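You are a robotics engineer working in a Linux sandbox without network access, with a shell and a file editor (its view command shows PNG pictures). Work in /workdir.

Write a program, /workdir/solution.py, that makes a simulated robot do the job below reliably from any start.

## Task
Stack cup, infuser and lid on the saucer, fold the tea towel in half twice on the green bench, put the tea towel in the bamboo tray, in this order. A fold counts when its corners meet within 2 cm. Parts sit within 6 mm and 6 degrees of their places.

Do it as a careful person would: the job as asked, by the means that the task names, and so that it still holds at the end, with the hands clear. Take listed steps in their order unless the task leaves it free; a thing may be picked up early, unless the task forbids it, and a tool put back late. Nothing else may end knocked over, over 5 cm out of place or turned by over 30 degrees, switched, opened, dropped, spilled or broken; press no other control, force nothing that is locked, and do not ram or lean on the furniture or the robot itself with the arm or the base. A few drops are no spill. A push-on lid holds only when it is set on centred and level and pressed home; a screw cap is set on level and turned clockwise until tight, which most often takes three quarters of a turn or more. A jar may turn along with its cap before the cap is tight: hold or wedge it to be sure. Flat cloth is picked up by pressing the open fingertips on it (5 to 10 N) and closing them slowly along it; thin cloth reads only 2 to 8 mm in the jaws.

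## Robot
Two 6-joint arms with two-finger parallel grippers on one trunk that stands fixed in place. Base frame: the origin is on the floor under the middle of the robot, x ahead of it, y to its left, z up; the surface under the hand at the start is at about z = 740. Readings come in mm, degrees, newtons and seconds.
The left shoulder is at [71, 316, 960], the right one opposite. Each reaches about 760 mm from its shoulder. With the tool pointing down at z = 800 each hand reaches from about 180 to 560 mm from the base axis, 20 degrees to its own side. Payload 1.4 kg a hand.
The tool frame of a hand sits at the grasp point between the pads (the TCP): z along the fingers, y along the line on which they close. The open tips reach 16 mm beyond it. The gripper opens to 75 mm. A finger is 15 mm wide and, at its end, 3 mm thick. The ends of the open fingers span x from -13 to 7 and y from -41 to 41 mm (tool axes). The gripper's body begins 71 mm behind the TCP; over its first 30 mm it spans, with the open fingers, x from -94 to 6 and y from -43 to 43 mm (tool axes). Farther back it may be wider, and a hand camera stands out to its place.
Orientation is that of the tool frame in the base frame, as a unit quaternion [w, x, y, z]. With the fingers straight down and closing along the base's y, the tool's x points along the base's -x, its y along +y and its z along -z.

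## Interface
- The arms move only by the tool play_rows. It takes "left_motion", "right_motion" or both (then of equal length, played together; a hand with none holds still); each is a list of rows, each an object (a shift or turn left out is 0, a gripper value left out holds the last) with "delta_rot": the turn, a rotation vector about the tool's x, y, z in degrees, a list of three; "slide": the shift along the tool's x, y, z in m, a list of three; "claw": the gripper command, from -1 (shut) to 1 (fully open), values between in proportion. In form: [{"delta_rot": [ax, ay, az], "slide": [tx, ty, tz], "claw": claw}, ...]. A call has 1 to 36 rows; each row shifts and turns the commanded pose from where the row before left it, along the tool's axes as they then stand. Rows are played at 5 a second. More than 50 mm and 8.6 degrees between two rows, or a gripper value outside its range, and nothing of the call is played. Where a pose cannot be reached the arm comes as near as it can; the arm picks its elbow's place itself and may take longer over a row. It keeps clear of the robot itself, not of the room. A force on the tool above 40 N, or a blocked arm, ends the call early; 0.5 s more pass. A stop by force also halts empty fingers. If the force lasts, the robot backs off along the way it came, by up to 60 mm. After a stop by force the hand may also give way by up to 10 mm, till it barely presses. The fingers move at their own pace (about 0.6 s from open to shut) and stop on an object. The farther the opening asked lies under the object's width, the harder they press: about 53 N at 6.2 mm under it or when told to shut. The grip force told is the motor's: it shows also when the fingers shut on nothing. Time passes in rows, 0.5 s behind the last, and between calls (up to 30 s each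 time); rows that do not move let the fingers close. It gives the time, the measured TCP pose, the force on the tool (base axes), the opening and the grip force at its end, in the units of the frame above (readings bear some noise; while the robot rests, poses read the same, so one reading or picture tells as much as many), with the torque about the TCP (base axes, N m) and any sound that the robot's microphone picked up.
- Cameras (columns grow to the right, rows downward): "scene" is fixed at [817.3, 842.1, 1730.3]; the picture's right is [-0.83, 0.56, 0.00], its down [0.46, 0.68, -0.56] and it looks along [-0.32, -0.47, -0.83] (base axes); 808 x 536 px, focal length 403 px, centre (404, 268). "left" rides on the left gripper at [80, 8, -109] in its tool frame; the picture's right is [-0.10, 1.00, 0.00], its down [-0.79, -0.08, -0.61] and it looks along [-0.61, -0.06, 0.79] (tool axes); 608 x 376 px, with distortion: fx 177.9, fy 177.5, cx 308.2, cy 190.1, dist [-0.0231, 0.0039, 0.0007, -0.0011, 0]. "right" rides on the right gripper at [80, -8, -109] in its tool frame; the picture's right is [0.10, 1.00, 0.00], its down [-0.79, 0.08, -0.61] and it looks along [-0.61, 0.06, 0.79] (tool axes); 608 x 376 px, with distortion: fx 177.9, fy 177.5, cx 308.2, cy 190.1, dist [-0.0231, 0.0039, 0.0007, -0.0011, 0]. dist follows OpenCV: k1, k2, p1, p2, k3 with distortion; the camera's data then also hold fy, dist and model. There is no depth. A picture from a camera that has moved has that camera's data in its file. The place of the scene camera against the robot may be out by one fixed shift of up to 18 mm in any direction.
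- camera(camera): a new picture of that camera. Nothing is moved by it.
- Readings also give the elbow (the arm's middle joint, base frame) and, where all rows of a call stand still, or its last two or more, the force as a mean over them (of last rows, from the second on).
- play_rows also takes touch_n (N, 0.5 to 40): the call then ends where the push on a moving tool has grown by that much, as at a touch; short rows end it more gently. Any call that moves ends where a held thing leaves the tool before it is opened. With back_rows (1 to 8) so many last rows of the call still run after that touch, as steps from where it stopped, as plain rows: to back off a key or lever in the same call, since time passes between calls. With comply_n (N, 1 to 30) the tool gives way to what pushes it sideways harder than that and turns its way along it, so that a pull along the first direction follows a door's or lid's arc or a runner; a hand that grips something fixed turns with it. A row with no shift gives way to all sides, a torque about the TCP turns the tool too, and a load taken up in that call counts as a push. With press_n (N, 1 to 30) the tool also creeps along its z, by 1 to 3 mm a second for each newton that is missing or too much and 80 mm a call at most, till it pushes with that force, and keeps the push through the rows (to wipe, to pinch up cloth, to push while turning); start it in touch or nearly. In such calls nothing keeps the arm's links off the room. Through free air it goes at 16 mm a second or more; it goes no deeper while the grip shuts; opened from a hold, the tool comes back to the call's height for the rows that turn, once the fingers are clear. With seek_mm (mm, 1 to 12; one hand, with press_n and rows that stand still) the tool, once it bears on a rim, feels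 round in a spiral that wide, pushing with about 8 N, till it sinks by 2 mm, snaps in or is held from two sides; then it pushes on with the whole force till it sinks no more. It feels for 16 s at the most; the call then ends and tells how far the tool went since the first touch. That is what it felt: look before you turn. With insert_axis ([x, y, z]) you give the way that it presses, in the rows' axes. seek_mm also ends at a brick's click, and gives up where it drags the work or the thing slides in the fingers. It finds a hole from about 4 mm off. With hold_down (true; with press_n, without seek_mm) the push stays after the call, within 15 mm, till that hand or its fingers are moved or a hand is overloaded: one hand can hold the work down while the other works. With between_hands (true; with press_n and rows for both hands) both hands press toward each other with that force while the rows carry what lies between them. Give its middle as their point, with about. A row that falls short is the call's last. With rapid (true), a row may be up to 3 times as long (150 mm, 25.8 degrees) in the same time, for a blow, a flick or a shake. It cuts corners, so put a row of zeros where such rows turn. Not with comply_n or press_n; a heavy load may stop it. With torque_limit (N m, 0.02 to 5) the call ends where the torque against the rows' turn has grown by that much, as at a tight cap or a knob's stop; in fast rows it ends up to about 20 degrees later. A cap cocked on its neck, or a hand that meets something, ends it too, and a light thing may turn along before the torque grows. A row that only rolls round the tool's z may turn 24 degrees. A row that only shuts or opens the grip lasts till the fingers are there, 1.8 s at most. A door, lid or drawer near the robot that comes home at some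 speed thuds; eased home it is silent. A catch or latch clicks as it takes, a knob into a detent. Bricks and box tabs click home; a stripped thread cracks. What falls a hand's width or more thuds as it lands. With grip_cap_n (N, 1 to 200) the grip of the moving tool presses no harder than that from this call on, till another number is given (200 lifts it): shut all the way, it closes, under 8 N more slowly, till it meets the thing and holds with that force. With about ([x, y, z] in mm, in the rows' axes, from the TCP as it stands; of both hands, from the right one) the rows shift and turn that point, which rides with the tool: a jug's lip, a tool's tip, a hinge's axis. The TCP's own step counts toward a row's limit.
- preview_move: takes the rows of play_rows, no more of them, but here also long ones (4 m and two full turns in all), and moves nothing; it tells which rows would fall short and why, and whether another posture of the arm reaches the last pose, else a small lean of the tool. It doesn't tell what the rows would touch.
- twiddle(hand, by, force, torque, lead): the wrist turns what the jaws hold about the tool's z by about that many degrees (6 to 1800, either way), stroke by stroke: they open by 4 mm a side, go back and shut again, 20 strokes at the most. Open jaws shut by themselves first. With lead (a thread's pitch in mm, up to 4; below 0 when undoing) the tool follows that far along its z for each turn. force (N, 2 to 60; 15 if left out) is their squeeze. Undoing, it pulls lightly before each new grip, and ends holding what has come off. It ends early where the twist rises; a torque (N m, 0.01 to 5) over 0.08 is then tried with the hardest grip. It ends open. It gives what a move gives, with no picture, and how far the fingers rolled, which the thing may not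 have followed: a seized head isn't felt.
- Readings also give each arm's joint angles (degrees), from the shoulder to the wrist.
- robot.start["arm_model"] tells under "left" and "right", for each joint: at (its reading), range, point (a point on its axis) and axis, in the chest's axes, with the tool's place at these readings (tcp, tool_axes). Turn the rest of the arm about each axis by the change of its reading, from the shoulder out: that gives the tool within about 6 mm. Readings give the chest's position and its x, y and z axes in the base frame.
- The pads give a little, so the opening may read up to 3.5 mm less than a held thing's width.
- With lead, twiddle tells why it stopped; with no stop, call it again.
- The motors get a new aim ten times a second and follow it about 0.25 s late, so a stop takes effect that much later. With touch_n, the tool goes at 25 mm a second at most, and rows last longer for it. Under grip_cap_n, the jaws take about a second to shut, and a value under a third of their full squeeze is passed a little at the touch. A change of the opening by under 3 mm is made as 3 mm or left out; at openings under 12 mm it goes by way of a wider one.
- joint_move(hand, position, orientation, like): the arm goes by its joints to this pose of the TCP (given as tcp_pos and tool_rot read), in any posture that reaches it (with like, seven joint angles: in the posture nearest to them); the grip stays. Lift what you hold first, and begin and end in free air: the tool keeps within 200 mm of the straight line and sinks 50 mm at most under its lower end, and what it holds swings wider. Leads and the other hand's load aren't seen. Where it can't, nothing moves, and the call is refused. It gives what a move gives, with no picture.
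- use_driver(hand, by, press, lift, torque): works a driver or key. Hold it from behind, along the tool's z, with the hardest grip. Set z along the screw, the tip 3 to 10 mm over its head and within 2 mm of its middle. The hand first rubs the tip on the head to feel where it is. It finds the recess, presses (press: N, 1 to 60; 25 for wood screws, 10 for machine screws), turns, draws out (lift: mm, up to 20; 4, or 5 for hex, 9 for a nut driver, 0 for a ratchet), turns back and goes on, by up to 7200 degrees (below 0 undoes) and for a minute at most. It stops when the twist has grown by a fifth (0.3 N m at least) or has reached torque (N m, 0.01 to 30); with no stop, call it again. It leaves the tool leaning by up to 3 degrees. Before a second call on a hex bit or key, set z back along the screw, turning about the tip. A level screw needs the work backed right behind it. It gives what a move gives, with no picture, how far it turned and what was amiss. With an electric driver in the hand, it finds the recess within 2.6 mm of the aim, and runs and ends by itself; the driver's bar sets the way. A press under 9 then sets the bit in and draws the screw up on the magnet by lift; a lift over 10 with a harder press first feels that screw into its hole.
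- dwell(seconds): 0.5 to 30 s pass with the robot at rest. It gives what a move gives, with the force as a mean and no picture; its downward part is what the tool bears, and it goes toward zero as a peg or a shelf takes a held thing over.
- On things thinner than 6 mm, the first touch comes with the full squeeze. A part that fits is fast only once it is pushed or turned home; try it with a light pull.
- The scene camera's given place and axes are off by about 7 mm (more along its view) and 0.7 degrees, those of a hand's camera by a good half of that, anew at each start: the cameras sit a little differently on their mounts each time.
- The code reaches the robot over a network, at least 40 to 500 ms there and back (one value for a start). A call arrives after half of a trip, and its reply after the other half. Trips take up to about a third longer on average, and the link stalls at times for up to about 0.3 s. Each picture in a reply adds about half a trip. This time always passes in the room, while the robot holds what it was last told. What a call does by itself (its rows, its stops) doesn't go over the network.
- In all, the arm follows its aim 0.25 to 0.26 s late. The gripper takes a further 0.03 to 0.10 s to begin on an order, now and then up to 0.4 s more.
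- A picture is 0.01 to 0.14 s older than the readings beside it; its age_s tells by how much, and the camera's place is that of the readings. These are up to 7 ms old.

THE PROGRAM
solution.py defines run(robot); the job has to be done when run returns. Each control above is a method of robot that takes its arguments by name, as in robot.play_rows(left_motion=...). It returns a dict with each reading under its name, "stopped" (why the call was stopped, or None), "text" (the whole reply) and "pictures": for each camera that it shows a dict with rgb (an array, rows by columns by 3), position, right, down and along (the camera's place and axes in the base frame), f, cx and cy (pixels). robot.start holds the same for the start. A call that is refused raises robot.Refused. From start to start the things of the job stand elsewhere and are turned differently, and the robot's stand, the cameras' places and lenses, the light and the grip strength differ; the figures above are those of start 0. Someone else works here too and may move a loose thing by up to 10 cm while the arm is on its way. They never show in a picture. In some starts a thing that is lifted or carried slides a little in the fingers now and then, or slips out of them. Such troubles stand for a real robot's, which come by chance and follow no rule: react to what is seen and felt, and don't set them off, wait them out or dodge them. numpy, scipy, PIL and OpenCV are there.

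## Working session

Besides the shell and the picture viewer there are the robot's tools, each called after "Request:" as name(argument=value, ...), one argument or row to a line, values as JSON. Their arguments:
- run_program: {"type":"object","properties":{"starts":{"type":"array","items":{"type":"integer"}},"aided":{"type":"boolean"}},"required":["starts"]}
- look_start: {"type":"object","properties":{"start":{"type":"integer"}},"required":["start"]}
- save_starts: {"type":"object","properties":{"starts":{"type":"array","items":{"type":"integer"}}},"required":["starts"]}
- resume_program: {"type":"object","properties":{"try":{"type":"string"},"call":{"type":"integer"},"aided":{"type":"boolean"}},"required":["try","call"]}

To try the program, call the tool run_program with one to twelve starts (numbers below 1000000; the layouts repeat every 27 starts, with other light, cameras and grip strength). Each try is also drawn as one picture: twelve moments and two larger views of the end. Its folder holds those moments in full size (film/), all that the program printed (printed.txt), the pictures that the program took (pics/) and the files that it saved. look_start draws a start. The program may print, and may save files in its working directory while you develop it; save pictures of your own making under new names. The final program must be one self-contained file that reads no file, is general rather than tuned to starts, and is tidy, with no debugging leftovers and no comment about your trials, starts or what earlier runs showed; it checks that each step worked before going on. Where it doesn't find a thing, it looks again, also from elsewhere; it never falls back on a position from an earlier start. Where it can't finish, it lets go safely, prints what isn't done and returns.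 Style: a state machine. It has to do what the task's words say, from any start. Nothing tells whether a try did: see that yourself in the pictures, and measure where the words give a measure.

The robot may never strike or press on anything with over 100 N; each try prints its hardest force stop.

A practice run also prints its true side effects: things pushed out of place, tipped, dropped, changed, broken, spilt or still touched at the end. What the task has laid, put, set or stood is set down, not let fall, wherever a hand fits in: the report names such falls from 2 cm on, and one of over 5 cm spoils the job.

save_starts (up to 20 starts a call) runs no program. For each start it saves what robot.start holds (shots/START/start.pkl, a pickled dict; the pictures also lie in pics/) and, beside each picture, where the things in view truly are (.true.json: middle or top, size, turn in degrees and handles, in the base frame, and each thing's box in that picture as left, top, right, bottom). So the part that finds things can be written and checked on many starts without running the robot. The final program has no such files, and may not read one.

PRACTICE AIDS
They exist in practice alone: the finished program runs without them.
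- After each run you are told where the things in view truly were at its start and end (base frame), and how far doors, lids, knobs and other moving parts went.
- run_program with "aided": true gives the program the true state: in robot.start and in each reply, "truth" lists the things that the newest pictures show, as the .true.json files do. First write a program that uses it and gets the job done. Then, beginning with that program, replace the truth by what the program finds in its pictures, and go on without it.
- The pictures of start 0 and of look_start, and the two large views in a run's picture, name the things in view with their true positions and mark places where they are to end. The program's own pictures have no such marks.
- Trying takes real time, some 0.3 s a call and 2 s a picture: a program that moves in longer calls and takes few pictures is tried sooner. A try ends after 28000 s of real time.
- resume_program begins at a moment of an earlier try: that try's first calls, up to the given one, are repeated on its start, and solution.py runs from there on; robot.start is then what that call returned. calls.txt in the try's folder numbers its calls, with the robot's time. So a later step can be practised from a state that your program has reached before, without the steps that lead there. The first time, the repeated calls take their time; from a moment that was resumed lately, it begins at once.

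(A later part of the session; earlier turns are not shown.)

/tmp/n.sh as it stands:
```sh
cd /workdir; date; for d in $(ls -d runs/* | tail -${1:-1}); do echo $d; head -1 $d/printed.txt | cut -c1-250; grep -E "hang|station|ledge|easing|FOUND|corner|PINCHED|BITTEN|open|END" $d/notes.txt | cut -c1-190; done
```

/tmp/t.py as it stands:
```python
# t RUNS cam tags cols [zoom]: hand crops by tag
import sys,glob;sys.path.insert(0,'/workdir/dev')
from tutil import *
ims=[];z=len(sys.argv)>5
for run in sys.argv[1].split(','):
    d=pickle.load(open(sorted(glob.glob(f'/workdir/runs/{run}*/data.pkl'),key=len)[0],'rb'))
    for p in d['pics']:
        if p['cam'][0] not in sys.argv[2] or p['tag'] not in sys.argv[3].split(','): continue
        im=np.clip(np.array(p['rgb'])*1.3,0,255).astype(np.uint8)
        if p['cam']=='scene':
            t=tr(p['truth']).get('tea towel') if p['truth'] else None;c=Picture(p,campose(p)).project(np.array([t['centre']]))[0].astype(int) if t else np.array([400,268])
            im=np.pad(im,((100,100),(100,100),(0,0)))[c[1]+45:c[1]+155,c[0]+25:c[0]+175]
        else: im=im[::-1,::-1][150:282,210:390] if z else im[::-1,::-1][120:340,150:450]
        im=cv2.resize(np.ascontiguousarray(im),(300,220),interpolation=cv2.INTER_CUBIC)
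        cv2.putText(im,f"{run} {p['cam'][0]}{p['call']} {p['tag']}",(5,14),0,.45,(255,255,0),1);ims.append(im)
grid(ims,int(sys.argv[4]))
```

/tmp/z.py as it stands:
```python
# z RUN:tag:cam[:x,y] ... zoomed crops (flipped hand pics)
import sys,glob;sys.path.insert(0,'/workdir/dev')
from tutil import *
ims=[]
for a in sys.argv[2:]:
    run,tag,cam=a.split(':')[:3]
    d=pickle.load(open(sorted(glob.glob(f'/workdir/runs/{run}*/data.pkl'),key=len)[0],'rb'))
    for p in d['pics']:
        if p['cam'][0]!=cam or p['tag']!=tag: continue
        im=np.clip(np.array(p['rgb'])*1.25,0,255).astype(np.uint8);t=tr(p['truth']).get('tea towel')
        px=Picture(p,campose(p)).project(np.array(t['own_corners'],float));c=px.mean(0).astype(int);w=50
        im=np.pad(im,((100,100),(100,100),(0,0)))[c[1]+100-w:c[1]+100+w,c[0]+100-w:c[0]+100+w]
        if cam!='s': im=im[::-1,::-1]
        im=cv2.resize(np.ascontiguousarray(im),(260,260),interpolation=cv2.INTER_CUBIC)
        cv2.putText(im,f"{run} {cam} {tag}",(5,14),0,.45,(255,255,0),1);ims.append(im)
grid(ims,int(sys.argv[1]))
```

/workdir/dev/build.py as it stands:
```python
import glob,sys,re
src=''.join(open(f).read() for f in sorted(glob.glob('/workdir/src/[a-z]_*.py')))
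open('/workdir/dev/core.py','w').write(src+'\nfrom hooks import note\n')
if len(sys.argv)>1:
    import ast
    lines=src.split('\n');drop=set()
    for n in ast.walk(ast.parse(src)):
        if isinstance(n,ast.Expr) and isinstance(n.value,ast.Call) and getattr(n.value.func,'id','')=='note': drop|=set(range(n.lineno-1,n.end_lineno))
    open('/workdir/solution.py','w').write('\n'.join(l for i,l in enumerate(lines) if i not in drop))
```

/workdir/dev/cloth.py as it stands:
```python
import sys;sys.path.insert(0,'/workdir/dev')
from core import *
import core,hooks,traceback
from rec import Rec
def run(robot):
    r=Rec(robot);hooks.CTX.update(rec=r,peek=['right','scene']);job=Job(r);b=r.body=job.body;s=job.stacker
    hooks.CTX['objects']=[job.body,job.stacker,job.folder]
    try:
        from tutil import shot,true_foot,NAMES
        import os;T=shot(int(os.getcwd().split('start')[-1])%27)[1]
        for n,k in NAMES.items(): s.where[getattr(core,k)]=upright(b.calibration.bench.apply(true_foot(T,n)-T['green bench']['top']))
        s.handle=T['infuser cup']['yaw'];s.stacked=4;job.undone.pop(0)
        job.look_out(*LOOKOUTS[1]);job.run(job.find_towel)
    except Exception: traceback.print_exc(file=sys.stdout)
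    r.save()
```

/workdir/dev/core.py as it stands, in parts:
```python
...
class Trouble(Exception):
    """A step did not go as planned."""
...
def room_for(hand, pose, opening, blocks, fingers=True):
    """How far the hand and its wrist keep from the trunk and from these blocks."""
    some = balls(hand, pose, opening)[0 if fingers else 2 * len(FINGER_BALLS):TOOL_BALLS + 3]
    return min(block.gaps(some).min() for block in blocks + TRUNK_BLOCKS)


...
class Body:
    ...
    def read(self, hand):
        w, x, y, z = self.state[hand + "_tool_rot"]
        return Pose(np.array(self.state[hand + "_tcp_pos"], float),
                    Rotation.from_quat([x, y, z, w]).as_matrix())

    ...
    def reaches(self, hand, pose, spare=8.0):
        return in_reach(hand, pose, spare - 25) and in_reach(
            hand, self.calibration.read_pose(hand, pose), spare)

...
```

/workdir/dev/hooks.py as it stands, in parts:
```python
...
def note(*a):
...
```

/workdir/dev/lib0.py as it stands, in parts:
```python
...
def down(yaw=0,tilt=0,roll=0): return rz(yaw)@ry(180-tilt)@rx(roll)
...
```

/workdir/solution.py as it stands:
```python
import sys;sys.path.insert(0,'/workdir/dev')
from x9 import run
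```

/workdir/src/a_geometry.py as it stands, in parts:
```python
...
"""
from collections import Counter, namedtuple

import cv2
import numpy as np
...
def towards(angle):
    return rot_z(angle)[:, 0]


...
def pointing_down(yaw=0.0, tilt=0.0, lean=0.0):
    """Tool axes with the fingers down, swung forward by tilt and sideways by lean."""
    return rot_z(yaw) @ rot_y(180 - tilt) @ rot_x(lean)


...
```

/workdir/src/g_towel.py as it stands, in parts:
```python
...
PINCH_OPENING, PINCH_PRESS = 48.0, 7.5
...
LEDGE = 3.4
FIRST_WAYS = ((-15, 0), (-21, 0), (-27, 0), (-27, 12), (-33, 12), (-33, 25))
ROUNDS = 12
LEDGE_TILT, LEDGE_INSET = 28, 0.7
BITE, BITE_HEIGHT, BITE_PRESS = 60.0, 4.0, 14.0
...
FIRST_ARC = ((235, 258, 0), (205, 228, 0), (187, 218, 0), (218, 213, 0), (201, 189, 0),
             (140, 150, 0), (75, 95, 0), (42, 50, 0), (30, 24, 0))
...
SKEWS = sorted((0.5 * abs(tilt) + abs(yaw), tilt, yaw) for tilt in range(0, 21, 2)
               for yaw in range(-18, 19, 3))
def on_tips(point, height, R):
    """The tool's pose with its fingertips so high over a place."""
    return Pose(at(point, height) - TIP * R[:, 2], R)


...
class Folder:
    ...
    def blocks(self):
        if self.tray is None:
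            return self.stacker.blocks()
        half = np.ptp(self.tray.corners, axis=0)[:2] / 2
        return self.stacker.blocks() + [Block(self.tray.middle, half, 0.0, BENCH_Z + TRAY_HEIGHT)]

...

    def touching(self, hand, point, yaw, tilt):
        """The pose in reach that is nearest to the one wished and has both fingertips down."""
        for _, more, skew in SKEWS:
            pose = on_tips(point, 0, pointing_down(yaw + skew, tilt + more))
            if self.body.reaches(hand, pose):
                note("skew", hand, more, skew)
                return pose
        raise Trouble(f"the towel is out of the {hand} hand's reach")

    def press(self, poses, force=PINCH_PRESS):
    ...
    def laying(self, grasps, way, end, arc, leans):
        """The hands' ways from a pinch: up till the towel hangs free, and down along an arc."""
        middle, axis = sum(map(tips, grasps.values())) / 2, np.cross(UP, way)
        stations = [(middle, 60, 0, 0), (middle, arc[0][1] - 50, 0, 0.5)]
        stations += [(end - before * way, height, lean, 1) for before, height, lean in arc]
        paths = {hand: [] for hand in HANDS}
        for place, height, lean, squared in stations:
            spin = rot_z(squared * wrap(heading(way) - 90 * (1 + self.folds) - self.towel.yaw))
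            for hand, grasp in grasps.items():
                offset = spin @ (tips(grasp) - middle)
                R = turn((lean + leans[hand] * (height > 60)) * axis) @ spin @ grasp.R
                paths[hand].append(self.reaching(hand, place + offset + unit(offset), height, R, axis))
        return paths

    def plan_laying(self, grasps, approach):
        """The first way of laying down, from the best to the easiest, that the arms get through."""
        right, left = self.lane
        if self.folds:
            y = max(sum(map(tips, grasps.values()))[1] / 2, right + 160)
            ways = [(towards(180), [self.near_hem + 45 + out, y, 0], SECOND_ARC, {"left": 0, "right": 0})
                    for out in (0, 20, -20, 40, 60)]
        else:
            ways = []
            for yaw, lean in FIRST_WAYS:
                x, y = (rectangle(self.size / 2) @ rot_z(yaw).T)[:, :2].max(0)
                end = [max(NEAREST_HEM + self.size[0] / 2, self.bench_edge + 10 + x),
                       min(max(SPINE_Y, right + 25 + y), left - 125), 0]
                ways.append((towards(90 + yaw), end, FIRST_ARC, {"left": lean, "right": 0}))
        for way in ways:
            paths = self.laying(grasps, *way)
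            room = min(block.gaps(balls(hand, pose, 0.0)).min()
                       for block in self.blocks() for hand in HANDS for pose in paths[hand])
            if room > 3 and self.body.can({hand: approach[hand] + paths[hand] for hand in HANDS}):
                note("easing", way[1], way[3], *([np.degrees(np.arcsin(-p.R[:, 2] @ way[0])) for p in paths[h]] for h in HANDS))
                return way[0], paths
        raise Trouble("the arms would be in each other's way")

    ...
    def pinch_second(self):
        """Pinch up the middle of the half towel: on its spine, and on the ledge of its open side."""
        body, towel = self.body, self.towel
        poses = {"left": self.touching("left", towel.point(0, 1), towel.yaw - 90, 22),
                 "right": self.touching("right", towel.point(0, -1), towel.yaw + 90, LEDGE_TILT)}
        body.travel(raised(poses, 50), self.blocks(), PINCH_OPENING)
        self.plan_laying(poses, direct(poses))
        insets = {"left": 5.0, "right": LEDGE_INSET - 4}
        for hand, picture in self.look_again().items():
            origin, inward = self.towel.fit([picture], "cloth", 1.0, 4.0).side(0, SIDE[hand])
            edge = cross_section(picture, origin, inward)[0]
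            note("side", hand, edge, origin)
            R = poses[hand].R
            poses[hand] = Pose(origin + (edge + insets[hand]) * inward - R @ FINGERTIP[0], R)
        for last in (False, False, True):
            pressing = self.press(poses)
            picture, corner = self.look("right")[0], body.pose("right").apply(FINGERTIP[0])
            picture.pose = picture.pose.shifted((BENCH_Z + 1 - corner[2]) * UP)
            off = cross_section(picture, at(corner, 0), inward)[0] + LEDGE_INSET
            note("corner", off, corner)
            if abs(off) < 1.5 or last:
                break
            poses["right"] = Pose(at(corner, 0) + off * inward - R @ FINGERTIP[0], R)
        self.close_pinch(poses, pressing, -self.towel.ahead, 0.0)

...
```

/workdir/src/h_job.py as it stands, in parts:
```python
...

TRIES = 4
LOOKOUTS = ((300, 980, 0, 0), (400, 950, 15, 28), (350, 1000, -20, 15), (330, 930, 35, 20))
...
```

```bash
cd /workdir; python3 - <<'E'
p='src/g_towel.py';s=open(p).read()
s=s.replace('FIRST_WAYS = ((-15, 0), (-21, 0), (-27, 0), (-27, 12), (-33, 12), (-33, 25))','FIRST_WAYS = ((-15, 0), (-21, 0), (-27, 0), (-21, 12), (-27, 12), (-21, 24), (-12, 24), (-27, 24), (-10, 36))')
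s=s.replace("stations = [(middle, 60, 0, 0), (middle, arc[0][1] - 50, 0, 0.5)]","stations = [(middle, 60, 0, 0.2), (middle, arc[0][1] - 50, 0, 1)]")
s=s.replace('''                ways.append((towards(90 + yaw), end, FIRST_ARC, {"left": lean, "right": 0}))''','''                if self.touchings("left", end + 20 * towards(90 + yaw), yaw - 90, SPINE_TILT):
                    ways.append((towards(90 + yaw), end, FIRST_ARC, {"left": lean, "right": 0}))''')
s=s.replace('''    def touching(self, hand, point, yaw, tilt):
        """The pose in reach that is nearest to the one wished and has both fingertips down."""
        for _, more, skew in SKEWS:
            pose = on_tips(point, 0, pointing_down(yaw + skew, tilt + more))
            if self.body.reaches(hand, pose):
                note("skew", hand, more, skew)
                return pose
        raise Trouble(f"the towel is out of the {hand} hand's reach")
''','''    def touchings(self, hand, point, yaw, tilt):
        """The pose in reach that is nearest to the one wished and has both fingertips down."""
        for _, more, skew in SKEWS:
            pose = on_tips(point, 0, pointing_down(yaw + skew, tilt + more))
            if self.body.reaches(hand, pose):
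                note("skew", hand, more, skew)
                return pose
        return None

    def touching(self, hand, *wish):
        pose = self.touchings(hand, *wish)
        if pose is None:
            raise Trouble(f"the towel is out of the {hand} hand's reach")
        return pose
''')
s=s.replace('towel.yaw - 90, 22)','towel.yaw - 90, SPINE_TILT)').replace('LEDGE_TILT, LEDGE_INSET = 28, 0.7','SPINE_TILT, LEDGE_TILT, LEDGE_INSET = 22, 28, 0.7')
open(p,'w').write(s)
E
grep -n "class Pose" -A6 src/a_geometry.py; python3 dev/build.py; python3 dev/plan3.py 0,2,3,4,5,7,8,12,13,17,18,21,23,24,26 | cut -c1-210
```

```text
78:class Pose(namedtuple("Pose", "p R")):
79-    def __matmul__(self, other):
80-        return Pose(self.p + self.R @ other.p, self.R @ other.R)
81-
82-    def inverse(self):
83-        return Pose(-self.R.T @ self.p, self.R.T)
84-
0 b[595,50] sh[36,0] | skew [[0,0],[2,0]] room 14 mut 1 69 end[483,87] 0 L[0,0,0,0,0] R[0,0,0,0,-7] mut -9 | skew [[0,0],[0,0]] room 28 mut 125 180 end[339,-4] 0 L[7,15,37,37] R[4,14,35,35] mut 127 | bite [0,0]
2 b[545,50] sh[34,-10] | skew [[0,0],[2,0]] room 15 mut -6 69 end[451,87] 0 L[0,0,0,0,0] R[0,0,0,0,0] mut -4 | skew [[0,0],[0,0]] room 28 mut 125 180 end[339,-4] 0 L[7,15,37,37] R[4,14,35,35] mut 127 | bite [0,
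3 b[545,0] sh[0,0] | skew [[0,0],[0,0]] room 29 mut -10 69 end[451,40] 0 L[0,0,0,0,0] R[0,0,0,0,0] mut -17 | skew [[0,0],[0,0]] room 28 mut 125 180 end[339,-51] 0 L[11,15,37,37] R[4,14,35,35] mut 127 | bite [0,
4 b[545,-200] sh[73,31] | skew [[6,0],[0,0]] room 7 mut 20 63 end[451,-53] 0 L[10,0,0,0,0] R[0,0,0,0,0] mut -11 | skew [[0,0],[0,0]] room 42 mut 125 180 end[339,-140] 0 L[18,15,37,37] R[4,14,35,28] mut 127 | bi
5 b[595,50] sh[30,-14] | skew [[0,0],[4,0]] room 17 mut -14 69 end[483,87] 0 L[0,0,0,0,0] R[0,0,0,0,-6] mut -19 | skew [[0,0],[0,0]] room 28 mut 125 180 end[339,-4] 0 L[7,15,37,37] R[4,14,35,35] mut 127 | bite 
7 b[545,50] sh[0,0] | skew [[0,0],[4,0]] room 13 mut -14 69 end[451,87] 0 L[0,0,0,0,0] R[0,0,0,0,0] mut -20 | skew [[0,0],[0,0]] room 28 mut 125 180 end[339,-4] 0 L[7,15,37,37] R[4,14,35,35] mut 127 | bite [0,0
8 b[545,-50] sh[60,-26] | skew [[0,0],[0,0]] room 14 mut 22 69 end[451,40] 0 L[0,0,0,0,0] R[0,0,0,0,0] mut -17 | skew [[0,0],[0,0]] room 25 mut 125 180 end[339,-51] 0 L[11,15,37,37] R[4,14,35,35] mut 127 | bite
12 b[545,-100] sh[68,17] | skew [[0,0],[0,0]] room 15 mut 21 69 end[451,40] 0 L[0,0,0,0,0] R[0,0,0,0,0] mut -17 | skew [[0,0],[0,0]] room 65 mut 125 180 end[339,-51] 0 L[11,15,37,37] R[4,14,35,35] mut 127 | bit
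13 b[595,-50] sh[-50,0] | skew [[0,0],[0,0]] room 2 mut 15 69 end[483,40] 0 L[4,0,0,0,0] R[0,0,0,0,-3] mut -12 | skew [[0,0],[0,0]] room 32 mut 125 180 end[339,-51] 0 L[11,15,37,37] R[4,14,35,35] mut 127 | bite
17 b[545,0] sh[80,0] | skew [[0,0],[0,0]] room 16 mut 7 69 end[451,40] 0 L[0,0,0,0,0] R[0,0,0,0,0] mut -17 | skew [[0,0],[0,0]] room 28 mut 125 180 end[339,-51] 0 L[11,15,37,37] R[4,14,35,35] mut 127 | bite [0,
18 b[545,-100] sh[60,14] | skew [[0,0],[0,0]] room 16 mut 15 69 end[451,28] 0 L[4,0,0,0,0] R[0,0,0,0,0] mut -13 | skew [[0,0],[0,0]] room -2 mut 125 180 end[339,-63] 0 L[11,15,37,37] R[4,14,35,31] mut 127 | bit
21 b[595,-100] sh[0,0] | skew [[0,0],[0,0]] room 17 mut 22 69 end[483,40] 0 L[4,0,0,0,0] R[0,0,0,0,-3] mut -12 | skew [[0,0],[0,0]] room 21 mut 125 180 end[339,-51] 0 L[11,15,37,37] R[4,14,35,35] mut 127 | bite
23 b[645,-150] sh[-52,16] | skew [[0,0],[0,0]] room 15 mut 17 69 end[533,-13] 0 L[22,7,4,0,0] R[0,0,0,0,-7] mut -16 | skew [[14,12],[0,0]] room -31 mut 151 TROUBLE the arms would be in each other's way
24 b[595,-100] sh[0,0] | skew [[0,0],[0,0]] room 2 mut 30 69 end[483,40] 0 L[4,0,0,0,0] R[0,0,0,0,-3] mut -12 | skew [[0,0],[0,0]] room 34 mut 125 180 end[339,-51] 0 L[11,15,37,37] R[4,14,35,35] mut 127 | bite 
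26 b[495,-100] sh[122,20] | skew [[0,0],[0,0]] room 15 mut 27 69 end[451,40] 0 L[0,0,0,0,0] R[0,0,0,0,0] mut -17 | skew [[0,0],[0,0]] room 65 mut 125 180 end[339,-51] 0 L[11,15,37,37] R[4,14,35,35] mut 127 | bi
```

```bash
cd /workdir; python3 - <<'E'
p='src/g_towel.py';s=open(p).read()
s=s.replace('''            for yaw, lean in FIRST_WAYS:
                x, y =''','''            for (yaw, lean), gap in product(FIRST_WAYS, (135, 160)):
                x, y =''').replace("left - 125), 0]","left - gap), 0]")
s=s.replace('''            if self.body.reaches(hand, pose):
                note("skew"''','''            if self.body.reaches(hand, pose) and room_for(hand, pose, PINCH_OPENING, self.stacker.blocks()) > room:
                note("skew"''').replace("def touchings(self, hand, point, yaw, tilt):","def touchings(self, hand, point, yaw, tilt, room=-3.0):")
s=s.replace('''end + 20 * towards(90 + yaw), yaw - 90, SPINE_TILT):''','''end + 15 * towards(90 + yaw), yaw - 90, SPINE_TILT, 10.0):''')
open(p,'w').write(s)
p='src/a_geometry.py';s=open(p).read();print(s[:900])
s=s.replace("from collections import Counter, namedtuple\n","from collections import Counter, namedtuple\nfrom itertools import product\n");open(p,'w').write(s)
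E
python3 dev/build.py; time python3 dev/plan3.py 4,10,16,18,21,23,24 | cut -c1-210
```

```text
"""Stack a tea set on its saucer, fold a tea towel twice and lay it in the tray.

All lengths are in mm and all angles in degrees. The arms' readings are off by some degrees,
so every picture also refines a model of those errors against the edges of the bench, and all
planning is done in the corrected frame.
"""
from collections import Counter, namedtuple

import cv2
import numpy as np
from scipy.ndimage import gaussian_filter1d, map_coordinates, uniform_filter1d
from scipy.spatial.transform import Rotation

HANDS = ("left", "right")
UP = np.array([0.0, 0.0, 1.0])
BENCH_Z = 740.0
BENCH_HALF = np.array([350.0, 600.0])


# ---------------------------------------------------------------------------- geometry

def rot_x(angle):
    c, s = np.cos(np.radians(angle)), np.sin(np.radians(angle))
    return np.array([[1, 0, 0], [0, c, -s], [0, s, c]])


def rot_y(angle):
    c, s = np.cos(np.radia
4 b[545,-200] sh[73,31] | skew [[6,0],[0,0]] room 7 mut 20 69 end[451,-63] 0 L[17,3,3,0,0] R[0,0,0,0,0] mut -19 | skew [[0,0],[0,0]] room 33 mut 125 180 end[339,-154] 0 L[18,15,37,37] R[4,14,35,31] mut 127 | bi
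10 b[595,0] sh[0,0] | skew [[0,0],[0,0]] room 2 mut 10 69 end[483,40] 0 L[4,0,0,0,0] R[0,0,0,0,-3] mut -12 | skew [[0,0],[0,0]] room 28 mut 125 180 end[339,-51] 0 L[11,15,37,37] R[4,14,35,35] mut 127 | bite [0,
16 b[595,0] sh[-65,0] | skew [[0,0],[0,0]] room -0 mut 19 69 end[483,40] 0 L[4,0,0,0,0] R[0,0,0,0,-3] mut -12 | skew [[0,0],[0,0]] room 28 mut 125 180 end[339,-51] 0 L[11,15,37,37] R[4,14,35,35] mut 127 | bite 
18 b[545,-100] sh[60,14] | skew [[0,0],[0,0]] room 16 mut 15 69 end[451,18] 0 L[4,0,0,0,0] R[0,0,0,0,0] mut -17 | skew [[0,0],[0,0]] room 7 mut 125 180 end[339,-73] 0 L[11,15,37,37] R[4,14,35,31] mut 127 | bite
21 b[595,-100] sh[0,0] | skew [[0,0],[0,0]] room 17 mut 22 69 end[483,40] 0 L[4,0,0,0,0] R[0,0,0,0,-3] mut -12 | skew [[0,0],[0,0]] room 21 mut 125 180 end[339,-51] 0 L[11,15,37,37] R[4,14,35,35] mut 127 | bite
23 b[645,-150] sh[-52,16] | skew [[0,0],[0,0]] room 15 mut 17 78 end[506,-23] 24 L[29,22,22,22,0] R[0,0,0,0,0] mut -3 | skew [[0,0],[0,0]] room 1 mut 125 180 end[355,-118] 0 L[18,15,37,37] R[7,14,35,35] mut 127
24 b[595,-100] sh[0,0] | skew [[0,0],[0,0]] room 2 mut 30 69 end[483,40] 0 L[4,0,0,0,0] R[0,0,0,0,-3] mut -12 | skew [[0,0],[0,0]] room 34 mut 125 180 end[339,-51] 0 L[11,15,37,37] R[4,14,35,35] mut 127 | bite 
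real	0m3.212s
user	0m3.351s
sys	0m0.061s
```

```bash
cd /workdir; sed -i "s/peek=\['right','scene'\]);job=Job/peek=['scene']);job=Job/" dev/cloth.py; sed -i 's/^TRIES = 4/TRIES = 3/' src/h_job.py; python3 dev/build.py
printf "import sys;sys.path.insert(0,'/workdir/dev')\nfrom cloth import run\n" > solution.py
```

```text
(no output)
```

Request:
run_program(
  starts=[5,18],
  aided=true,
)

```text
start 5: the program ran to its end; ended at 211 s after 148 calls; force stops 0; side effects: none; picture: runs/128_start5/film.png
truly, at the start (base frame, mm): saucer middle [473.0, 415.0, 748.0], turned -103.0 degrees; infuser cup middle [319.0, 376.0, 776.0], turned 65.0 degrees; steel infuser middle [652.0, 495.0, 769.0], turned -136.0 degrees; cup lid middle [688.0, 261.0, 755.0], turned -98.0 degrees; tea towel middle [427.0, 63.0, 741.0], its own corners [[295.0, -177.0, 741.0], [604.0, -150.0, 741.0], [561.0, 306.0, 741.0], [249.0, 275.0, 743.0]], 99% lying open; green bench top [595.0, 50.0, 740.0], turned -90.0 degrees; linen tray top [445.0, -320.0, 745.0], turned -90.0 degrees; bamboo tray middle [445.0, -320.0, 755.0], turned -90.0 degrees
truly, at the end (base frame, mm): saucer middle [473.0, 415.0, 748.0], turned -103.0 degrees; infuser cup middle [319.0, 376.0, 776.0], turned 65.0 degrees; steel infuser middle [652.0, 495.0, 769.0], turned -136.0 degrees; cup lid middle [688.0, 261.0, 755.0], turned -98.0 degrees; tea towel middle [440.0, -318.0, 749.0], its own corners [[343.0, -382.0, 748.0], [342.0, -393.0, 752.0], [342.0, -395.0, 746.0], [346.0, -380.0, 749.0]], 25% lying open; green bench top [595.0, 50.0, 740.0], turned -90.0 degrees; linen tray top [445.0, -320.0, 745.0], turned -90.0 degrees; bamboo tray middle [445.0, -320.0, 755.0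], turned -90.0 degrees
[9 8] !FOUND 0 [431,63] yaw 5.4 d[309,310] w[459,460] || [[298,-178,741],[607,-152,741],[565,304,741],[253,274,743]] top 752.0
[28 31] !FOUND 0 [462,53] yaw 4.8 d[316,316] w[454,458] || [[326,-184,741],[638,-162,741],[600,294,741],[285,267,743]] top 743.0
[45 58] PINCHED [2.2,2.2] [8.0,4.1]
[87 108] !FOUND 1 [443,-19] yaw -13.6 d[319,317] w[227,237] || HALF [2,7,2] [0,6,2] yaw -14.1 at [[261,-94,741],[568,-170,741]] top 753.0
[109 140] PINCHED [5.2,3.3] [-1.5,0.2]
[122 162] !FOUND 2 [414,-15] yaw 1.6 d[158,157] w[222,237] || GAP 12.9 [[-6,3,-2],[2,1,2],[5,-3,0],[0,-2,0]] at [488,-128,744] top 755.0
[135 184] !BITTEN 4.40 || GAP 12.7 [[-5,-3,-1],[4,0,4],[4,4,-5],[-2,-1,1]] at [454,-89,753] top 772.0
[142 204] !END || GAP 15.8 [[0,6,-1],[-1,-5,3],[-1,-7,-3],[3,7,0]] at [346,-389,749] top 766.0

start 18: the program ran to its end; ended at 233 s after 179 calls; force stops 0; side effects: none; picture: runs/128_start18/film.png
truly, at the start (base frame, mm): saucer middle [483.0, 215.0, 748.0], turned 9.0 degrees; infuser cup middle [241.0, 248.0, 776.0], turned -17.0 degrees; steel infuser middle [700.0, 361.0, 769.0], turned -157.0 degrees; cup lid middle [716.0, 233.0, 755.0], turned 120.0 degrees; tea towel middle [397.0, -108.0, 741.0], its own corners [[253.0, -341.0, 741.0], [563.0, -330.0, 741.0], [544.0, 128.0, 741.0], [230.0, 113.0, 743.0]], 99% lying open; green bench top [545.0, -100.0, 740.0], turned -90.0 degrees; linen tray top [395.0, -470.0, 745.0], turned -90.0 degrees; bamboo tray middle [395.0, -470.0, 755.0], turned -90.0 degrees
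truly, at the end (base frame, mm): saucer middle [483.0, 215.0, 748.0], turned 9.0 degrees; infuser cup middle [241.0, 248.0, 776.0], turned -17.0 degrees; steel infuser middle [700.0, 361.0, 769.0], turned -157.0 degrees; cup lid middle [716.0, 233.0, 755.0], turned 120.0 degrees; tea towel middle [407.0, -450.0, 759.0], its own corners [[418.0, -394.0, 746.0], [283.0, -517.0, 764.0], [285.0, -534.0, 750.0], [296.0, -524.0, 749.0]], 30% lying open; green bench top [545.0, -100.0, 740.0], turned -90.0 degrees; linen tray top [395.0, -470.0, 745.0], turned -90.0 degrees; bamboo tray middle [395.0, -470.0, 755.0], turned -90.0 degrees
[9 6] !FOUND 0 [396,-106] yaw 2.4 d[310,310] w[459,460] || [[251,-339,741],[561,-328,741],[542,130,741],[228,115,743]] top 752.0
[27 27] !FOUND 0 [458,-97] yaw 2.4 d[318,316] w[454,455] || [[312,-329,741],[627,-319,741],[606,139,741],[292,124,743]] top 744.0
[42 53] PINCHED [2.6,2.3] [2.7,-1.7]
[84 96] !FOUND 1 [425,-81] yaw -14.0 d[318,320] w[229,224] || HALF [0,7,2] [-1,7,2] yaw -13.7 at [[246,-154,741],[553,-229,741]] top 752.0
[102 121] PINCHED [5.3,0.0] [5.4,1.6]
second_fold: the pinch did not take the towel well
[110 132] !FOUND 1 [427,-79] yaw -15.2 d[322,297] w[230,225] || HALF [1,7,2] [-1,8,2] yaw -14.9 at [[246,-143,741],[554,-226,741]] top 757.0
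the towel's corners may not meet
second_fold: the towel is not where it was
[122 145] !FOUND 1 [428,-79] yaw -15.2 d[322,297] w[231,224] || HALF [1,7,2] [-1,8,2] yaw -14.9 at [[246,-143,741],[554,-226,741]] top 757.0
the towel's corners may not meet
[140 167] PINCHED [2.6,3.3] [-5.5,1.1]
[153 189] !FOUND 2 [409,-82] yaw 3.5 d[161,163] w[218,236] || GAP 22.9 [[-11,8,-2],[1,0,2],[7,-6,0],[3,-1,-2]] at [488,-184,742] top 761.0
[166 209] !BITTEN 4.00 || GAP 43.7 [[-10,-3,-14],[12,1,23],[1,3,-3],[-3,-1,-7]] at [459,-153,757] top 780.0
[173 228] !END || [[417,-392,746],[282,-515,764],[284,-532,750],[295,-522,749]] top 806.0
not done: put the towel in the tray
```

```bash
sh /tmp/n.sh 2 | grep -v station
```

```text
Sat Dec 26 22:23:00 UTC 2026
runs/128_start18
[9 6] !FOUND 0 [396,-106] yaw 2.4 d[310,310] w[459,460] || [[251,-339,741],[561,-328,741],[542,130,741],[228,115,743]] top 752.0
[9 6] !FOUND 0 [396,-106] yaw 2.4 d[310,310] w[459,460] || [[251,-339,741],[561,-328,741],[542,130,741],[228,115,743]] top 752.0
[27 27] !FOUND 0 [458,-97] yaw 2.4 d[318,316] w[454,455] || [[312,-329,741],[627,-319,741],[606,139,741],[292,124,743]] top 744.0
[31 32] easing [452.5,19.8,0.0] {'left': 0, 'right': 0} [-5.8,0.0,10.9,3.6,0.0,3.6,0.0,0.0,0.0,0.0,0.0] [-7.3,0.0,0.0,0.0,0.0,0.0,0.0,0.0,0.0,0.0,0.0]
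[42 53] PINCHED [2.6,2.3] [2.7,-1.7] 41.53 [467,-97] yaw 3.6 d[318,318] w[412,419] || err [[-2,3],[1,1],[2,-1],[0,0]] top 757.0
[43 53] easing [452.5,19.8,0.0] {'left': 0, 'right': 0} [-5.9,-0.1,10.7,3.5,-0.1,3.5,-0.1,-0.1,-0.1,-0.1,-0.1] [-7.4,-3.5,-0.2,-0.2,-0.2,-0.2,-0.2,-0.2,-0.2,-0.2,-0.2]
[44 59] hang [2.3,2.3]
[54 70] !ledge 0.36 2.16 [322.6,22.9,763.4] [567.3,-41.3,762.4] || HALF [-2,-1,2] [-4,-4,1] yaw -14.1 at [[246,-154,741],[553,-230,741]] top 775.0
[59 74] !ledge 1.02 2.92 [322.8,25.4,762.6] [567.1,-37.7,760.8] || HALF [-2,-1,2] [-3,-3,1] yaw -13.8 at [[246,-154,741],[553,-229,741]] top 774.0
[64 78] !ledge 1.02 2.00 [323.7,28.5,763.9] [568.9,-33.4,765.9] || HALF [0,1,2] [-2,0,2] yaw -13.7 at [[246,-154,741],[553,-229,741]] top 777.0
[69 82] !ledge 0.97 2.51 [324.1,31.0,764.7] [568.7,-32.1,762.0] || HALF [0,3,2] [-1,4,2] yaw -13.6 at [[246,-154,741],[553,-229,741]] top 776.0
[74 86] !ledge 4.17 5.99 [324.8,33.7,763.3] [570.2,-28.5,763.0] || HALF [0,7,2] [-1,7,2] yaw -13.7 at [[246,-154,741],[553,-229,741]] top 775.0
[84 96] !FOUND 1 [425,-81] yaw -14.0 d[318,320] w[229,224] || HALF [0,7,2] [-1,7,2] yaw -13.7 at [[246,-154,741],[553,-229,741]] top 752.0
[88 102] easing [339.0,-80.8,0.0] {'left': 0, 'right': 0} [-4.2,0.0,11.1,3.7,14.8,29.4,36.6,36.6,36.6] [5.2,-0.0,3.5,3.5,14.1,27.9,34.6,34.6,31.3]
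[98 112] corner 0.15 [396.5,-196.6,740.1]
[102 121] PINCHED [5.3,0.0] [5.4,1.6] 16.48 [425,-78] yaw -14.7 d[328,287] w[229,223] || HALF [1,8,2] [-2,8,2] yaw -14.5 at [[247,-142,741],[555,-222,741]] top 760.0
[110 132] !FOUND 1 [427,-79] yaw -15.2 d[322,297] w[230,225] || HALF [1,7,2] [-1,8,2] yaw -14.9 at [[246,-143,741],[554,-226,741]] top 757.0
[114 138] easing [339.0,-79.3,0.0] {'left': 0, 'right': 0} [-4.5,0.0,11.1,3.7,14.8,29.4,36.6,36.6,36.6] [5.7,-0.0,3.5,3.5,14.1,27.9,34.6,34.6,31.3]
[122 145] !FOUND 1 [428,-79] yaw -15.2 d[322,297] w[231,224] || HALF [1,7,2] [-1,8,2] yaw -14.9 at [[246,-143,741],[554,-226,741]] top 757.0
[126 151] easing [339.0,-78.8,0.0] {'left': 0, 'right': 0} [-4.5,0.0,11.1,3.7,14.8,29.4,36.6,36.6,36.6] [5.7,-0.0,3.5,3.5,14.1,27.9,34.6,34.6,31.3]
[136 161] corner -1.38 [397.7,-193.0,739.9]
[140 167] PINCHED [2.6,3.3] [-5.5,1.1] 31.75 [430,-76] yaw -14.6 d[298,266] w[226,224] || HALF [-3,8,1] [2,10,2] yaw -14.4 at [[268,-150,741],[541,-221,741]] top 772.0
[141 167] easing [339.0,-83.5,0.0] {'left': 0, 'right': 0} [-4.6,-0.2,14.6,7.2,14.6,29.2,36.4,36.4,36.4] [5.7,0.3,3.8,3.8,14.3,28.1,34.8,34.8,31.5]
[142 172] hang [2.6,3.3]
[153 189] !FOUND 2 [409,-82] yaw 3.5 d[161,163] w[218,236] || GAP 22.9 [[-11,8,-2],[1,0,2],[7,-6,0],[3,-1,-2]] at [488,-184,742] top 761.0
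[166 209] !BITTEN 4.00 || GAP 43.7 [[-10,-3,-14],[12,1,23],[1,3,-3],[-3,-1,-7]] at [459,-153,757] top 780.0
[168 213] hang 4.00
[171 225] !open || [[417,-392,746],[303,-507,787],[305,-524,765],[301,-518,757]] top 806.0
[173 228] !END || [[417,-392,746],[282,-515,764],[284,-532,750],[295,-522,749]] top 806.0
runs/128_start5
[9 8] !FOUND 0 [431,63] yaw 5.4 d[309,310] w[459,460] || [[298,-178,741],[607,-152,741],[565,304,741],[253,274,743]] top 752.0
[9 8] !FOUND 0 [431,63] yaw 5.4 d[309,310] w[459,460] || [[298,-178,741],[607,-152,741],[565,304,741],[253,274,743]] top 752.0
[28 31] !FOUND 0 [462,53] yaw 4.8 d[316,316] w[454,458] || [[326,-184,741],[638,-162,741],[600,294,741],[285,267,743]] top 743.0
[32 38] easing [469.9,75.7,0.0] {'left': 0, 'right': 0} [-6.6,0.0,3.6,0.0,0.0,0.0,0.0,0.0,0.0,0.0,0.0] [-13.2,-12.2,0.0,0.0,0.0,0.0,0.0,0.0,0.0,0.0,-3.1]
[45 58] PINCHED [2.2,2.2] [8.0,4.1] 36.80 [470,57] yaw 5.8 d[317,317] w[422,421] || err [[-1,0],[1,3],[2,2],[2,6]] top 757.0
[46 58] easing [469.8,75.7,0.0] {'left': 0, 'right': 0} [-6.6,-0.0,3.6,-0.0,-0.0,-0.0,-0.0,-0.0,-0.0,-0.0,-0.0] [-16.3,-15.2,-0.0,-0.0,-0.0,-0.0,-0.0,-0.0,-0.0,-0.0,-3.1]
[47 65] hang [2.2,2.2]
[57 78] !ledge 1.53 1.71 [340.3,77.5,763.9] [588.3,13.4,764.1] || HALF [1,0,2] [-1,-2,1] yaw -14.6 at [[262,-95,741],[569,-173,741]] top 776.0
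[62 83] !ledge 1.31 1.70 [339.9,82.3,763.7] [586.8,19.1,764.7] || HALF [2,0,2] [-2,-1,1] yaw -14.2 at [[261,-95,741],[569,-172,741]] top 775.0
[67 87] !ledge 1.60 1.71 [339.8,85.3,763.7] [585.7,21.1,763.6] || HALF [1,-1,2] [-2,-1,1] yaw -14.0 at [[261,-95,741],[569,-171,741]] top 775.0
[72 92] !ledge 1.86 2.54 [340.4,87.9,763.6] [586.5,24.5,761.8] || HALF [1,3,2] [-2,1,2] yaw -14.1 at [[261,-95,741],[569,-171,741]] top 775.0
[77 96] !ledge 5.29 4.53 [341.5,91.4,763.8] [590.5,28.4,766.6] || HALF [2,8,2] [0,6,2] yaw -14.1 at [[261,-94,741],[568,-170,741]] top 778.0
[87 108] !FOUND 1 [443,-19] yaw -13.6 d[319,317] w[227,237] || HALF [2,7,2] [0,6,2] yaw -14.1 at [[261,-94,741],[568,-170,741]] top 753.0
[91 115] easing [339.0,-19.1,0.0] {'left': 0, 'right': 0} [-4.0,-0.0,7.4,3.7,14.8,29.4,36.6,36.6,36.6] [5.1,0.0,3.5,3.5,14.1,27.9,34.6,34.6,34.6]
[100 125] corner 1.89 [413.5,-136.7,738.9]
[105 131] corner -0.36 [414.3,-134.2,739.0]
[109 140] PINCHED [5.2,3.3] [-1.5,0.2] 29.84 [443,-21] yaw -13.6 d[297,290] w[222,221] || HALF [-1,7,2] [4,9,1] yaw -13.5 at [[279,-98,741],[554,-166,741]] top 766.0
[110 140] easing [339.0,-24.3,0.0] {'left': 0, 'right': 0} [-4.0,0.1,7.5,3.8,14.9,29.5,36.7,36.7,36.7] [5.0,-0.2,6.9,3.4,13.9,27.7,34.4,34.4,34.4]
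[111 146] hang [4.1,3.3]
[122 162] !FOUND 2 [414,-15] yaw 1.6 d[158,157] w[222,237] || GAP 12.9 [[-6,3,-2],[2,1,2],[5,-3,0],[0,-2,0]] at [488,-128,744] top 755.0
[135 184] !BITTEN 4.40 || GAP 12.7 [[-5,-3,-1],[4,0,4],[4,4,-5],[-2,-1,1]] at [454,-89,753] top 772.0
[137 189] hang 4.10
[140 201] !open || GAP 12.8 [[-3,5,0],[1,-3,5],[3,-6,-4],[-1,4,-1]] at [359,-377,767] top 784.0
[142 204] !END || GAP 15.8 [[0,6,-1],[-1,-5,3],[-1,-7,-3],[3,7,0]] at [346,-389,749] top 766.0
```

```bash
cd /workdir; python3 /tmp/t.py 128_start18,128_start5 r pressed,corner 5 z; grep -E "pressed|side" runs/128*/notes.txt; python3 - <<'E'
import pickle,numpy as np
for run,a,b in(('128_start18',92,102),('128_start5',100,109)):
    d=pickle.load(open(f'/workdir/runs/{run}/data.pkl','rb'))
    for i,(n,k,r,t) in list(enumerate(d['log']))[a:b]:
        if n=='play_rows': print(i+1,t,len(k.get('right_motion',[])),{x:y for x,y in k.items() if 'motion' not in x and x!='insert_axis'},r['stopped'],r['right_tcp_pos'],r['right_wrist_force'],r['right_moment'],r['right_width'],r['left_width'])
E
```

```text
runs/128_start18/notes.txt:[20 20] pressed [3.4,-1.9,2.7] [2.7,-0.1,3.9]
runs/128_start18/notes.txt:[38 40] pressed [0.9,-0.4,3.1] [5.0,0.7,3.9]
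runs/128_start18/notes.txt:[91 102] side left -4.20 [450.7,28.4,740.0]
runs/128_start18/notes.txt:[91 102] side right -3.95 [398.6,-189.9,740.0]
runs/128_start18/notes.txt:[97 112] pressed [0.5,-0.6,1.8] [0.0,0.3,-0.1]
runs/128_start18/notes.txt:[129 151] side left -1.71 [454.6,29.7,740.0]
runs/128_start18/notes.txt:[129 151] side right -5.69 [399.0,-187.0,740.0]
runs/128_start18/notes.txt:[135 161] pressed [-0.5,-0.2,1.3] [0.7,2.5,-0.3]
runs/128_start18/notes.txt:[165 204] pressed [-0.0,-0.5,-3.7]
runs/128_start5/notes.txt:[21 24] pressed [5.5,-0.3,3.3] [5.8,2.4,2.3]
runs/128_start5/notes.txt:[41 50] pressed [0.6,-0.8,4.3] [5.8,0.8,3.4]
runs/128_start5/notes.txt:[94 115] side left -4.54 [468.8,84.9,740.0]
runs/128_start5/notes.txt:[94 115] side right -4.25 [415.9,-130.3,740.0]
runs/128_start5/notes.txt:[99 125] pressed [0.1,-0.7,1.2] [-0.4,1.1,-1.7]
runs/128_start5/notes.txt:[104 131] pressed [-0.1,0.8,1.2] [0.2,0.6,-1.3]
runs/128_start5/notes.txt:[134 179] pressed [-2.5,-0.9,-5.1]
93 side 1 {} None [401.0, -196.2, 768.4] [0.0, 0.2, 1.1] [-0.05, 0.02, 0.01] 48.2 48.5
94 side 0 {} None [400.9, -196.2, 768.4] [0.2, 0.2, 1.4] [-0.03, 0.02, 0.01] 48.2 48.5
95 side 0 {} None [400.9, -196.2, 768.3] [0.5, -0.8, 0.8] [-0.05, 0.05, -0.02] 48.2 48.5
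96 side 2 {} None [400.4, -197.3, 759.6] [-3.0, -0.4, 1.2] [-0.01, 0.06, -0.03] 48.2 48.5
97 side 6 {'press_n': 7.5} None [400.8, -196.5, 754.5] [-3.7, -1.1, 11.5] [-0.11, -0.28, -0.01] 48.2 48.5
99 corner 6 {'press_n': 7.5} None [402.0, -195.1, 754.3] [-0.6, -1.6, 8.1] [0.01, 0.03, 0.0] 0.0 5.3
101 corner 1 {} None [412.5, -137.3, 765.0] [0.6, 0.3, -0.9] [0.02, 0.0, 0.07] 48.1 48.5
102 corner 1 {} None [413.8, -137.7, 767.6] [1.1, 0.3, -2.2] [0.03, -0.06, 0.0] 48.1 48.5
103 corner 2 {} None [413.7, -138.2, 762.0] [0.1, -1.1, 1.5] [0.04, 0.02, 0.02] 48.1 48.5
104 corner 6 {'press_n': 7.5} None [413.5, -137.3, 752.1] [-3.6, -2.5, 11.1] [-0.05, -0.17, 0.0] 48.1 48.5
106 corner 6 {'press_n': 7.5} None [415.2, -134.7, 752.4] [-1.9, -1.7, 8.8] [0.05, -0.08, 0.01] 3.3 5.2
```

View /tmp/a.png

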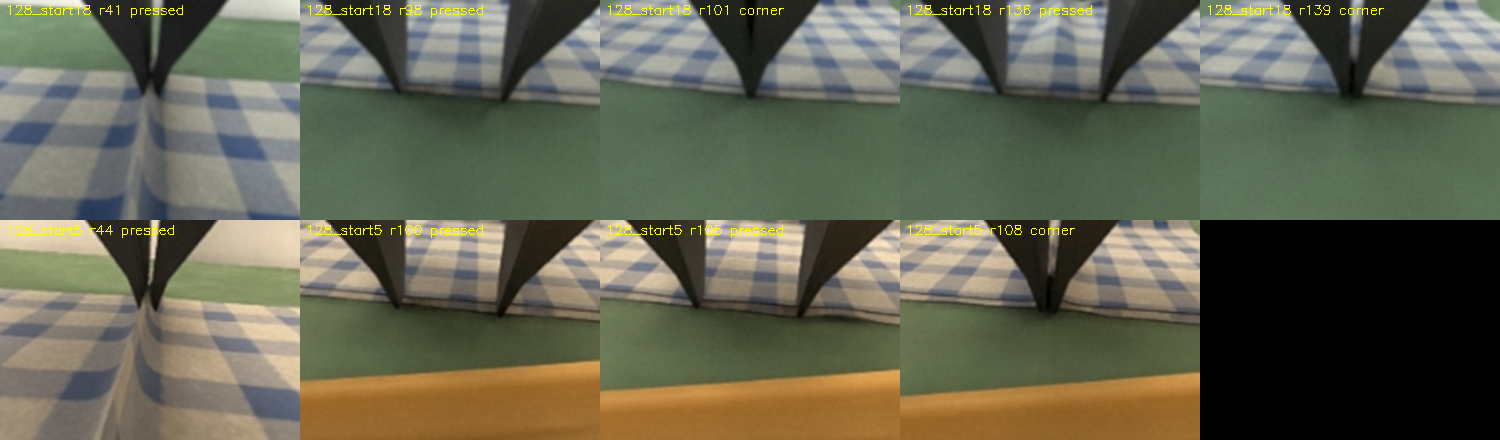

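```bash
cd /workdir; grep -n "def level" -A22 dev/x4.py | cut -c1-220; python3 - <<'E'
import pickle,numpy as np,glob
for run in ['106_start17','106_start8','123_start17','123_start8','127_start17','128_start18','128_start5']:
    d=pickle.load(open(f'/workdir/runs/{run}/data.pkl','rb'));L=d['log']
    for i,(n,k,r,t) in enumerate(L):
        if n=='play_rows' and 'press_n' in k and all(not x for x in k.get('right_motion',[1])) and 'left_motion' in k:
            p=L[i-1][2]
            print(run,i+1,t,*[f"{h[0]} F{r[h+'_wrist_force'][2]-p[h+'_wrist_force'][2]:.1f} M{np.round(np.subtract(r[h+'_moment'],p[h+'_moment']),2)}" for h in('left','right')])
E
python3 /tmp/z.py 4 128_start5:END:s 128_start18:FOUND:s >/dev/null 2>&1; python3 /tmp/t.py 128_start5,128_start18 r END,BITTEN,open,bite\ at,pressed,skew 4
```

```text
119:def level(b,P,pr,Wd,free,n=8,tol=.45):
120-    """lean pressed hands until both fingers bear; returns log"""
121-    log=[];H={k:0. for k in P};prev={k:0 for k in P};step={k:.5 for k in P}
122-    for _ in range(n):
123-        rows={};m={}
124-        for k,p in P.items():
125-            out=unit(p.R[:,1]*[1,1,0]);ax=np.cross(UP,out)
126-            m[k]=(np.dot(b.state[k+'_moment'],ax)-free[k]-.015*np.dot(b.state[k+'_wrist_force'],out))/(max(6,b.state[k+'_wrist_force'][2])*(Wd+3)/2000)
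127-            if m[k]*prev[k]<0: step[k]*=.6
128-            prev[k]=m[k];d=step[k]*np.sign(m[k])*(abs(m[k])>tol);H[k]+=d
129-            rows[k]=[{'delta_rot':(np.degrees(d/Wd)*ax@p.R).tolist()}]+[{}]*2
130-        log.append('/'.join(f'{x:.1f}' for x in m.values()))
131-        if max(map(abs,m.values()))<=tol: break
132-        b.play(rows,**pr)
133-    return ' '.join(log)+' h '+'/'.join(f'{x:.1f}' for x in H.values())
134-def pb(b,f,trials,away=True):
135-    h='left';o=f.towel
136-    if away: b.move({'right':[b.pose('right').shifted(np.array([-40,-130,60.]))]})
137-    for k in trials:
138-        F,pace,tilt,Wd,bal,ino=[k.get(*a) for a in(('F',14),('pace',10),('tilt',22),('W',48),('bal',1),('ino',35))]
139-        C0=peek('before');c=(C0[[0,1]].mean(0)+C0[[2,3]].mean(0))/2;a=unit(C0[2]-C0[3])
140-        P={h:on_tips(c-ino*np.cross(UP,a)+k.get('dx',0)*a,0,pointing_down(heading(a)-90,tilt))};ax=np.cross(UP,unit(P[h].R[:,1]*[1,1,0]))
141-        b.move(direct(raised(P,30)),opening=Wd);free={h:np.dot(b.state[h+'_moment'],ax)};pr=f.press(P,F);lg=level(b,P,pr,Wd,free,8 if bal else 1,.45 if bal else 9)
106_start17 116 towel l F9.0 M[ 0.04 -0.02  0.04] r F7.3 M[ 0.05  0.03 -0.02]
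106_start17 137 aim l F6.7 M[0.04 0.02 0.06] r F8.8 M[-0.06  0.05 -0.03]
106_start17 176 side l F5.8 M[ 0.05 -0.18 -0.03] r F8.2 M[-0.03 -0.25 -0.03]
106_start17 182 corner l F8.4 M[ 0.07 -0.11 -0.02] r F8.9 M[-0.07 -0.28 -0.02]
106_start8 117 towel l F7.6 M[0.12 0.02 0.03] r F8.9 M[-0.1  -0.07 -0.02]
106_start8 139 aim l F10.9 M[-0.01  0.1   0.  ] r F7.6 M[-0.15  0.06 -0.02]
106_start8 173 side l F9.5 M[ 0.06  0.05 -0.03] r F7.6 M[-0.02  0.15  0.07]
106_start8 181 corner l F8.1 M[ 0.06 -0.05  0.03] r F7.9 M[-0.05 -0.15 -0.04]
106_start8 208 side l F7.8 M[ 0.11 -0.05  0.02] r F9.3 M[-0.03 -0.05  0.02]
106_start8 216 corner l F8.7 M[0.05 0.12 0.  ] r F8.3 M[-0.05 -0.22 -0.05]
123_start17 33 towel l F9.6 M[-0.11  0.05 -0.04] r F7.4 M[ 0.08 -0.02  0.09]
123_start17 55 aim l F8.0 M[ 0.03 -0.02 -0.03] r F7.9 M[0.03 0.02 0.01]
123_start17 132 side l F10.4 M[ 0.02 -0.22  0.02] r F10.0 M[-0.06  0.05  0.07]
123_start17 141 corner l F9.5 M[ 0.01 -0.22 -0.03] r F6.8 M[-0.03 -0.14  0.  ]
123_start8 22 towel l F9.7 M[0.11 0.03 0.04] r F8.2 M[-0.09  0.07  0.  ]
123_start8 45 aim l F6.8 M[0.15 0.03 0.04] r F8.0 M[ 0.09 -0.02 -0.01]
123_start8 128 side l F7.8 M[ 0.05 -0.17  0.01] r F7.2 M[-0.06 -0.02  0.01]
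123_start8 137 corner l F7.8 M[ 0.04 -0.11 -0.04] r F6.1 M[-0.01 -0.17  0.03]Traceback (most recent call last):
  File "<stdin>", line 4, in <module>
TypeError: cannot unpack non-iterable NoneType object
```

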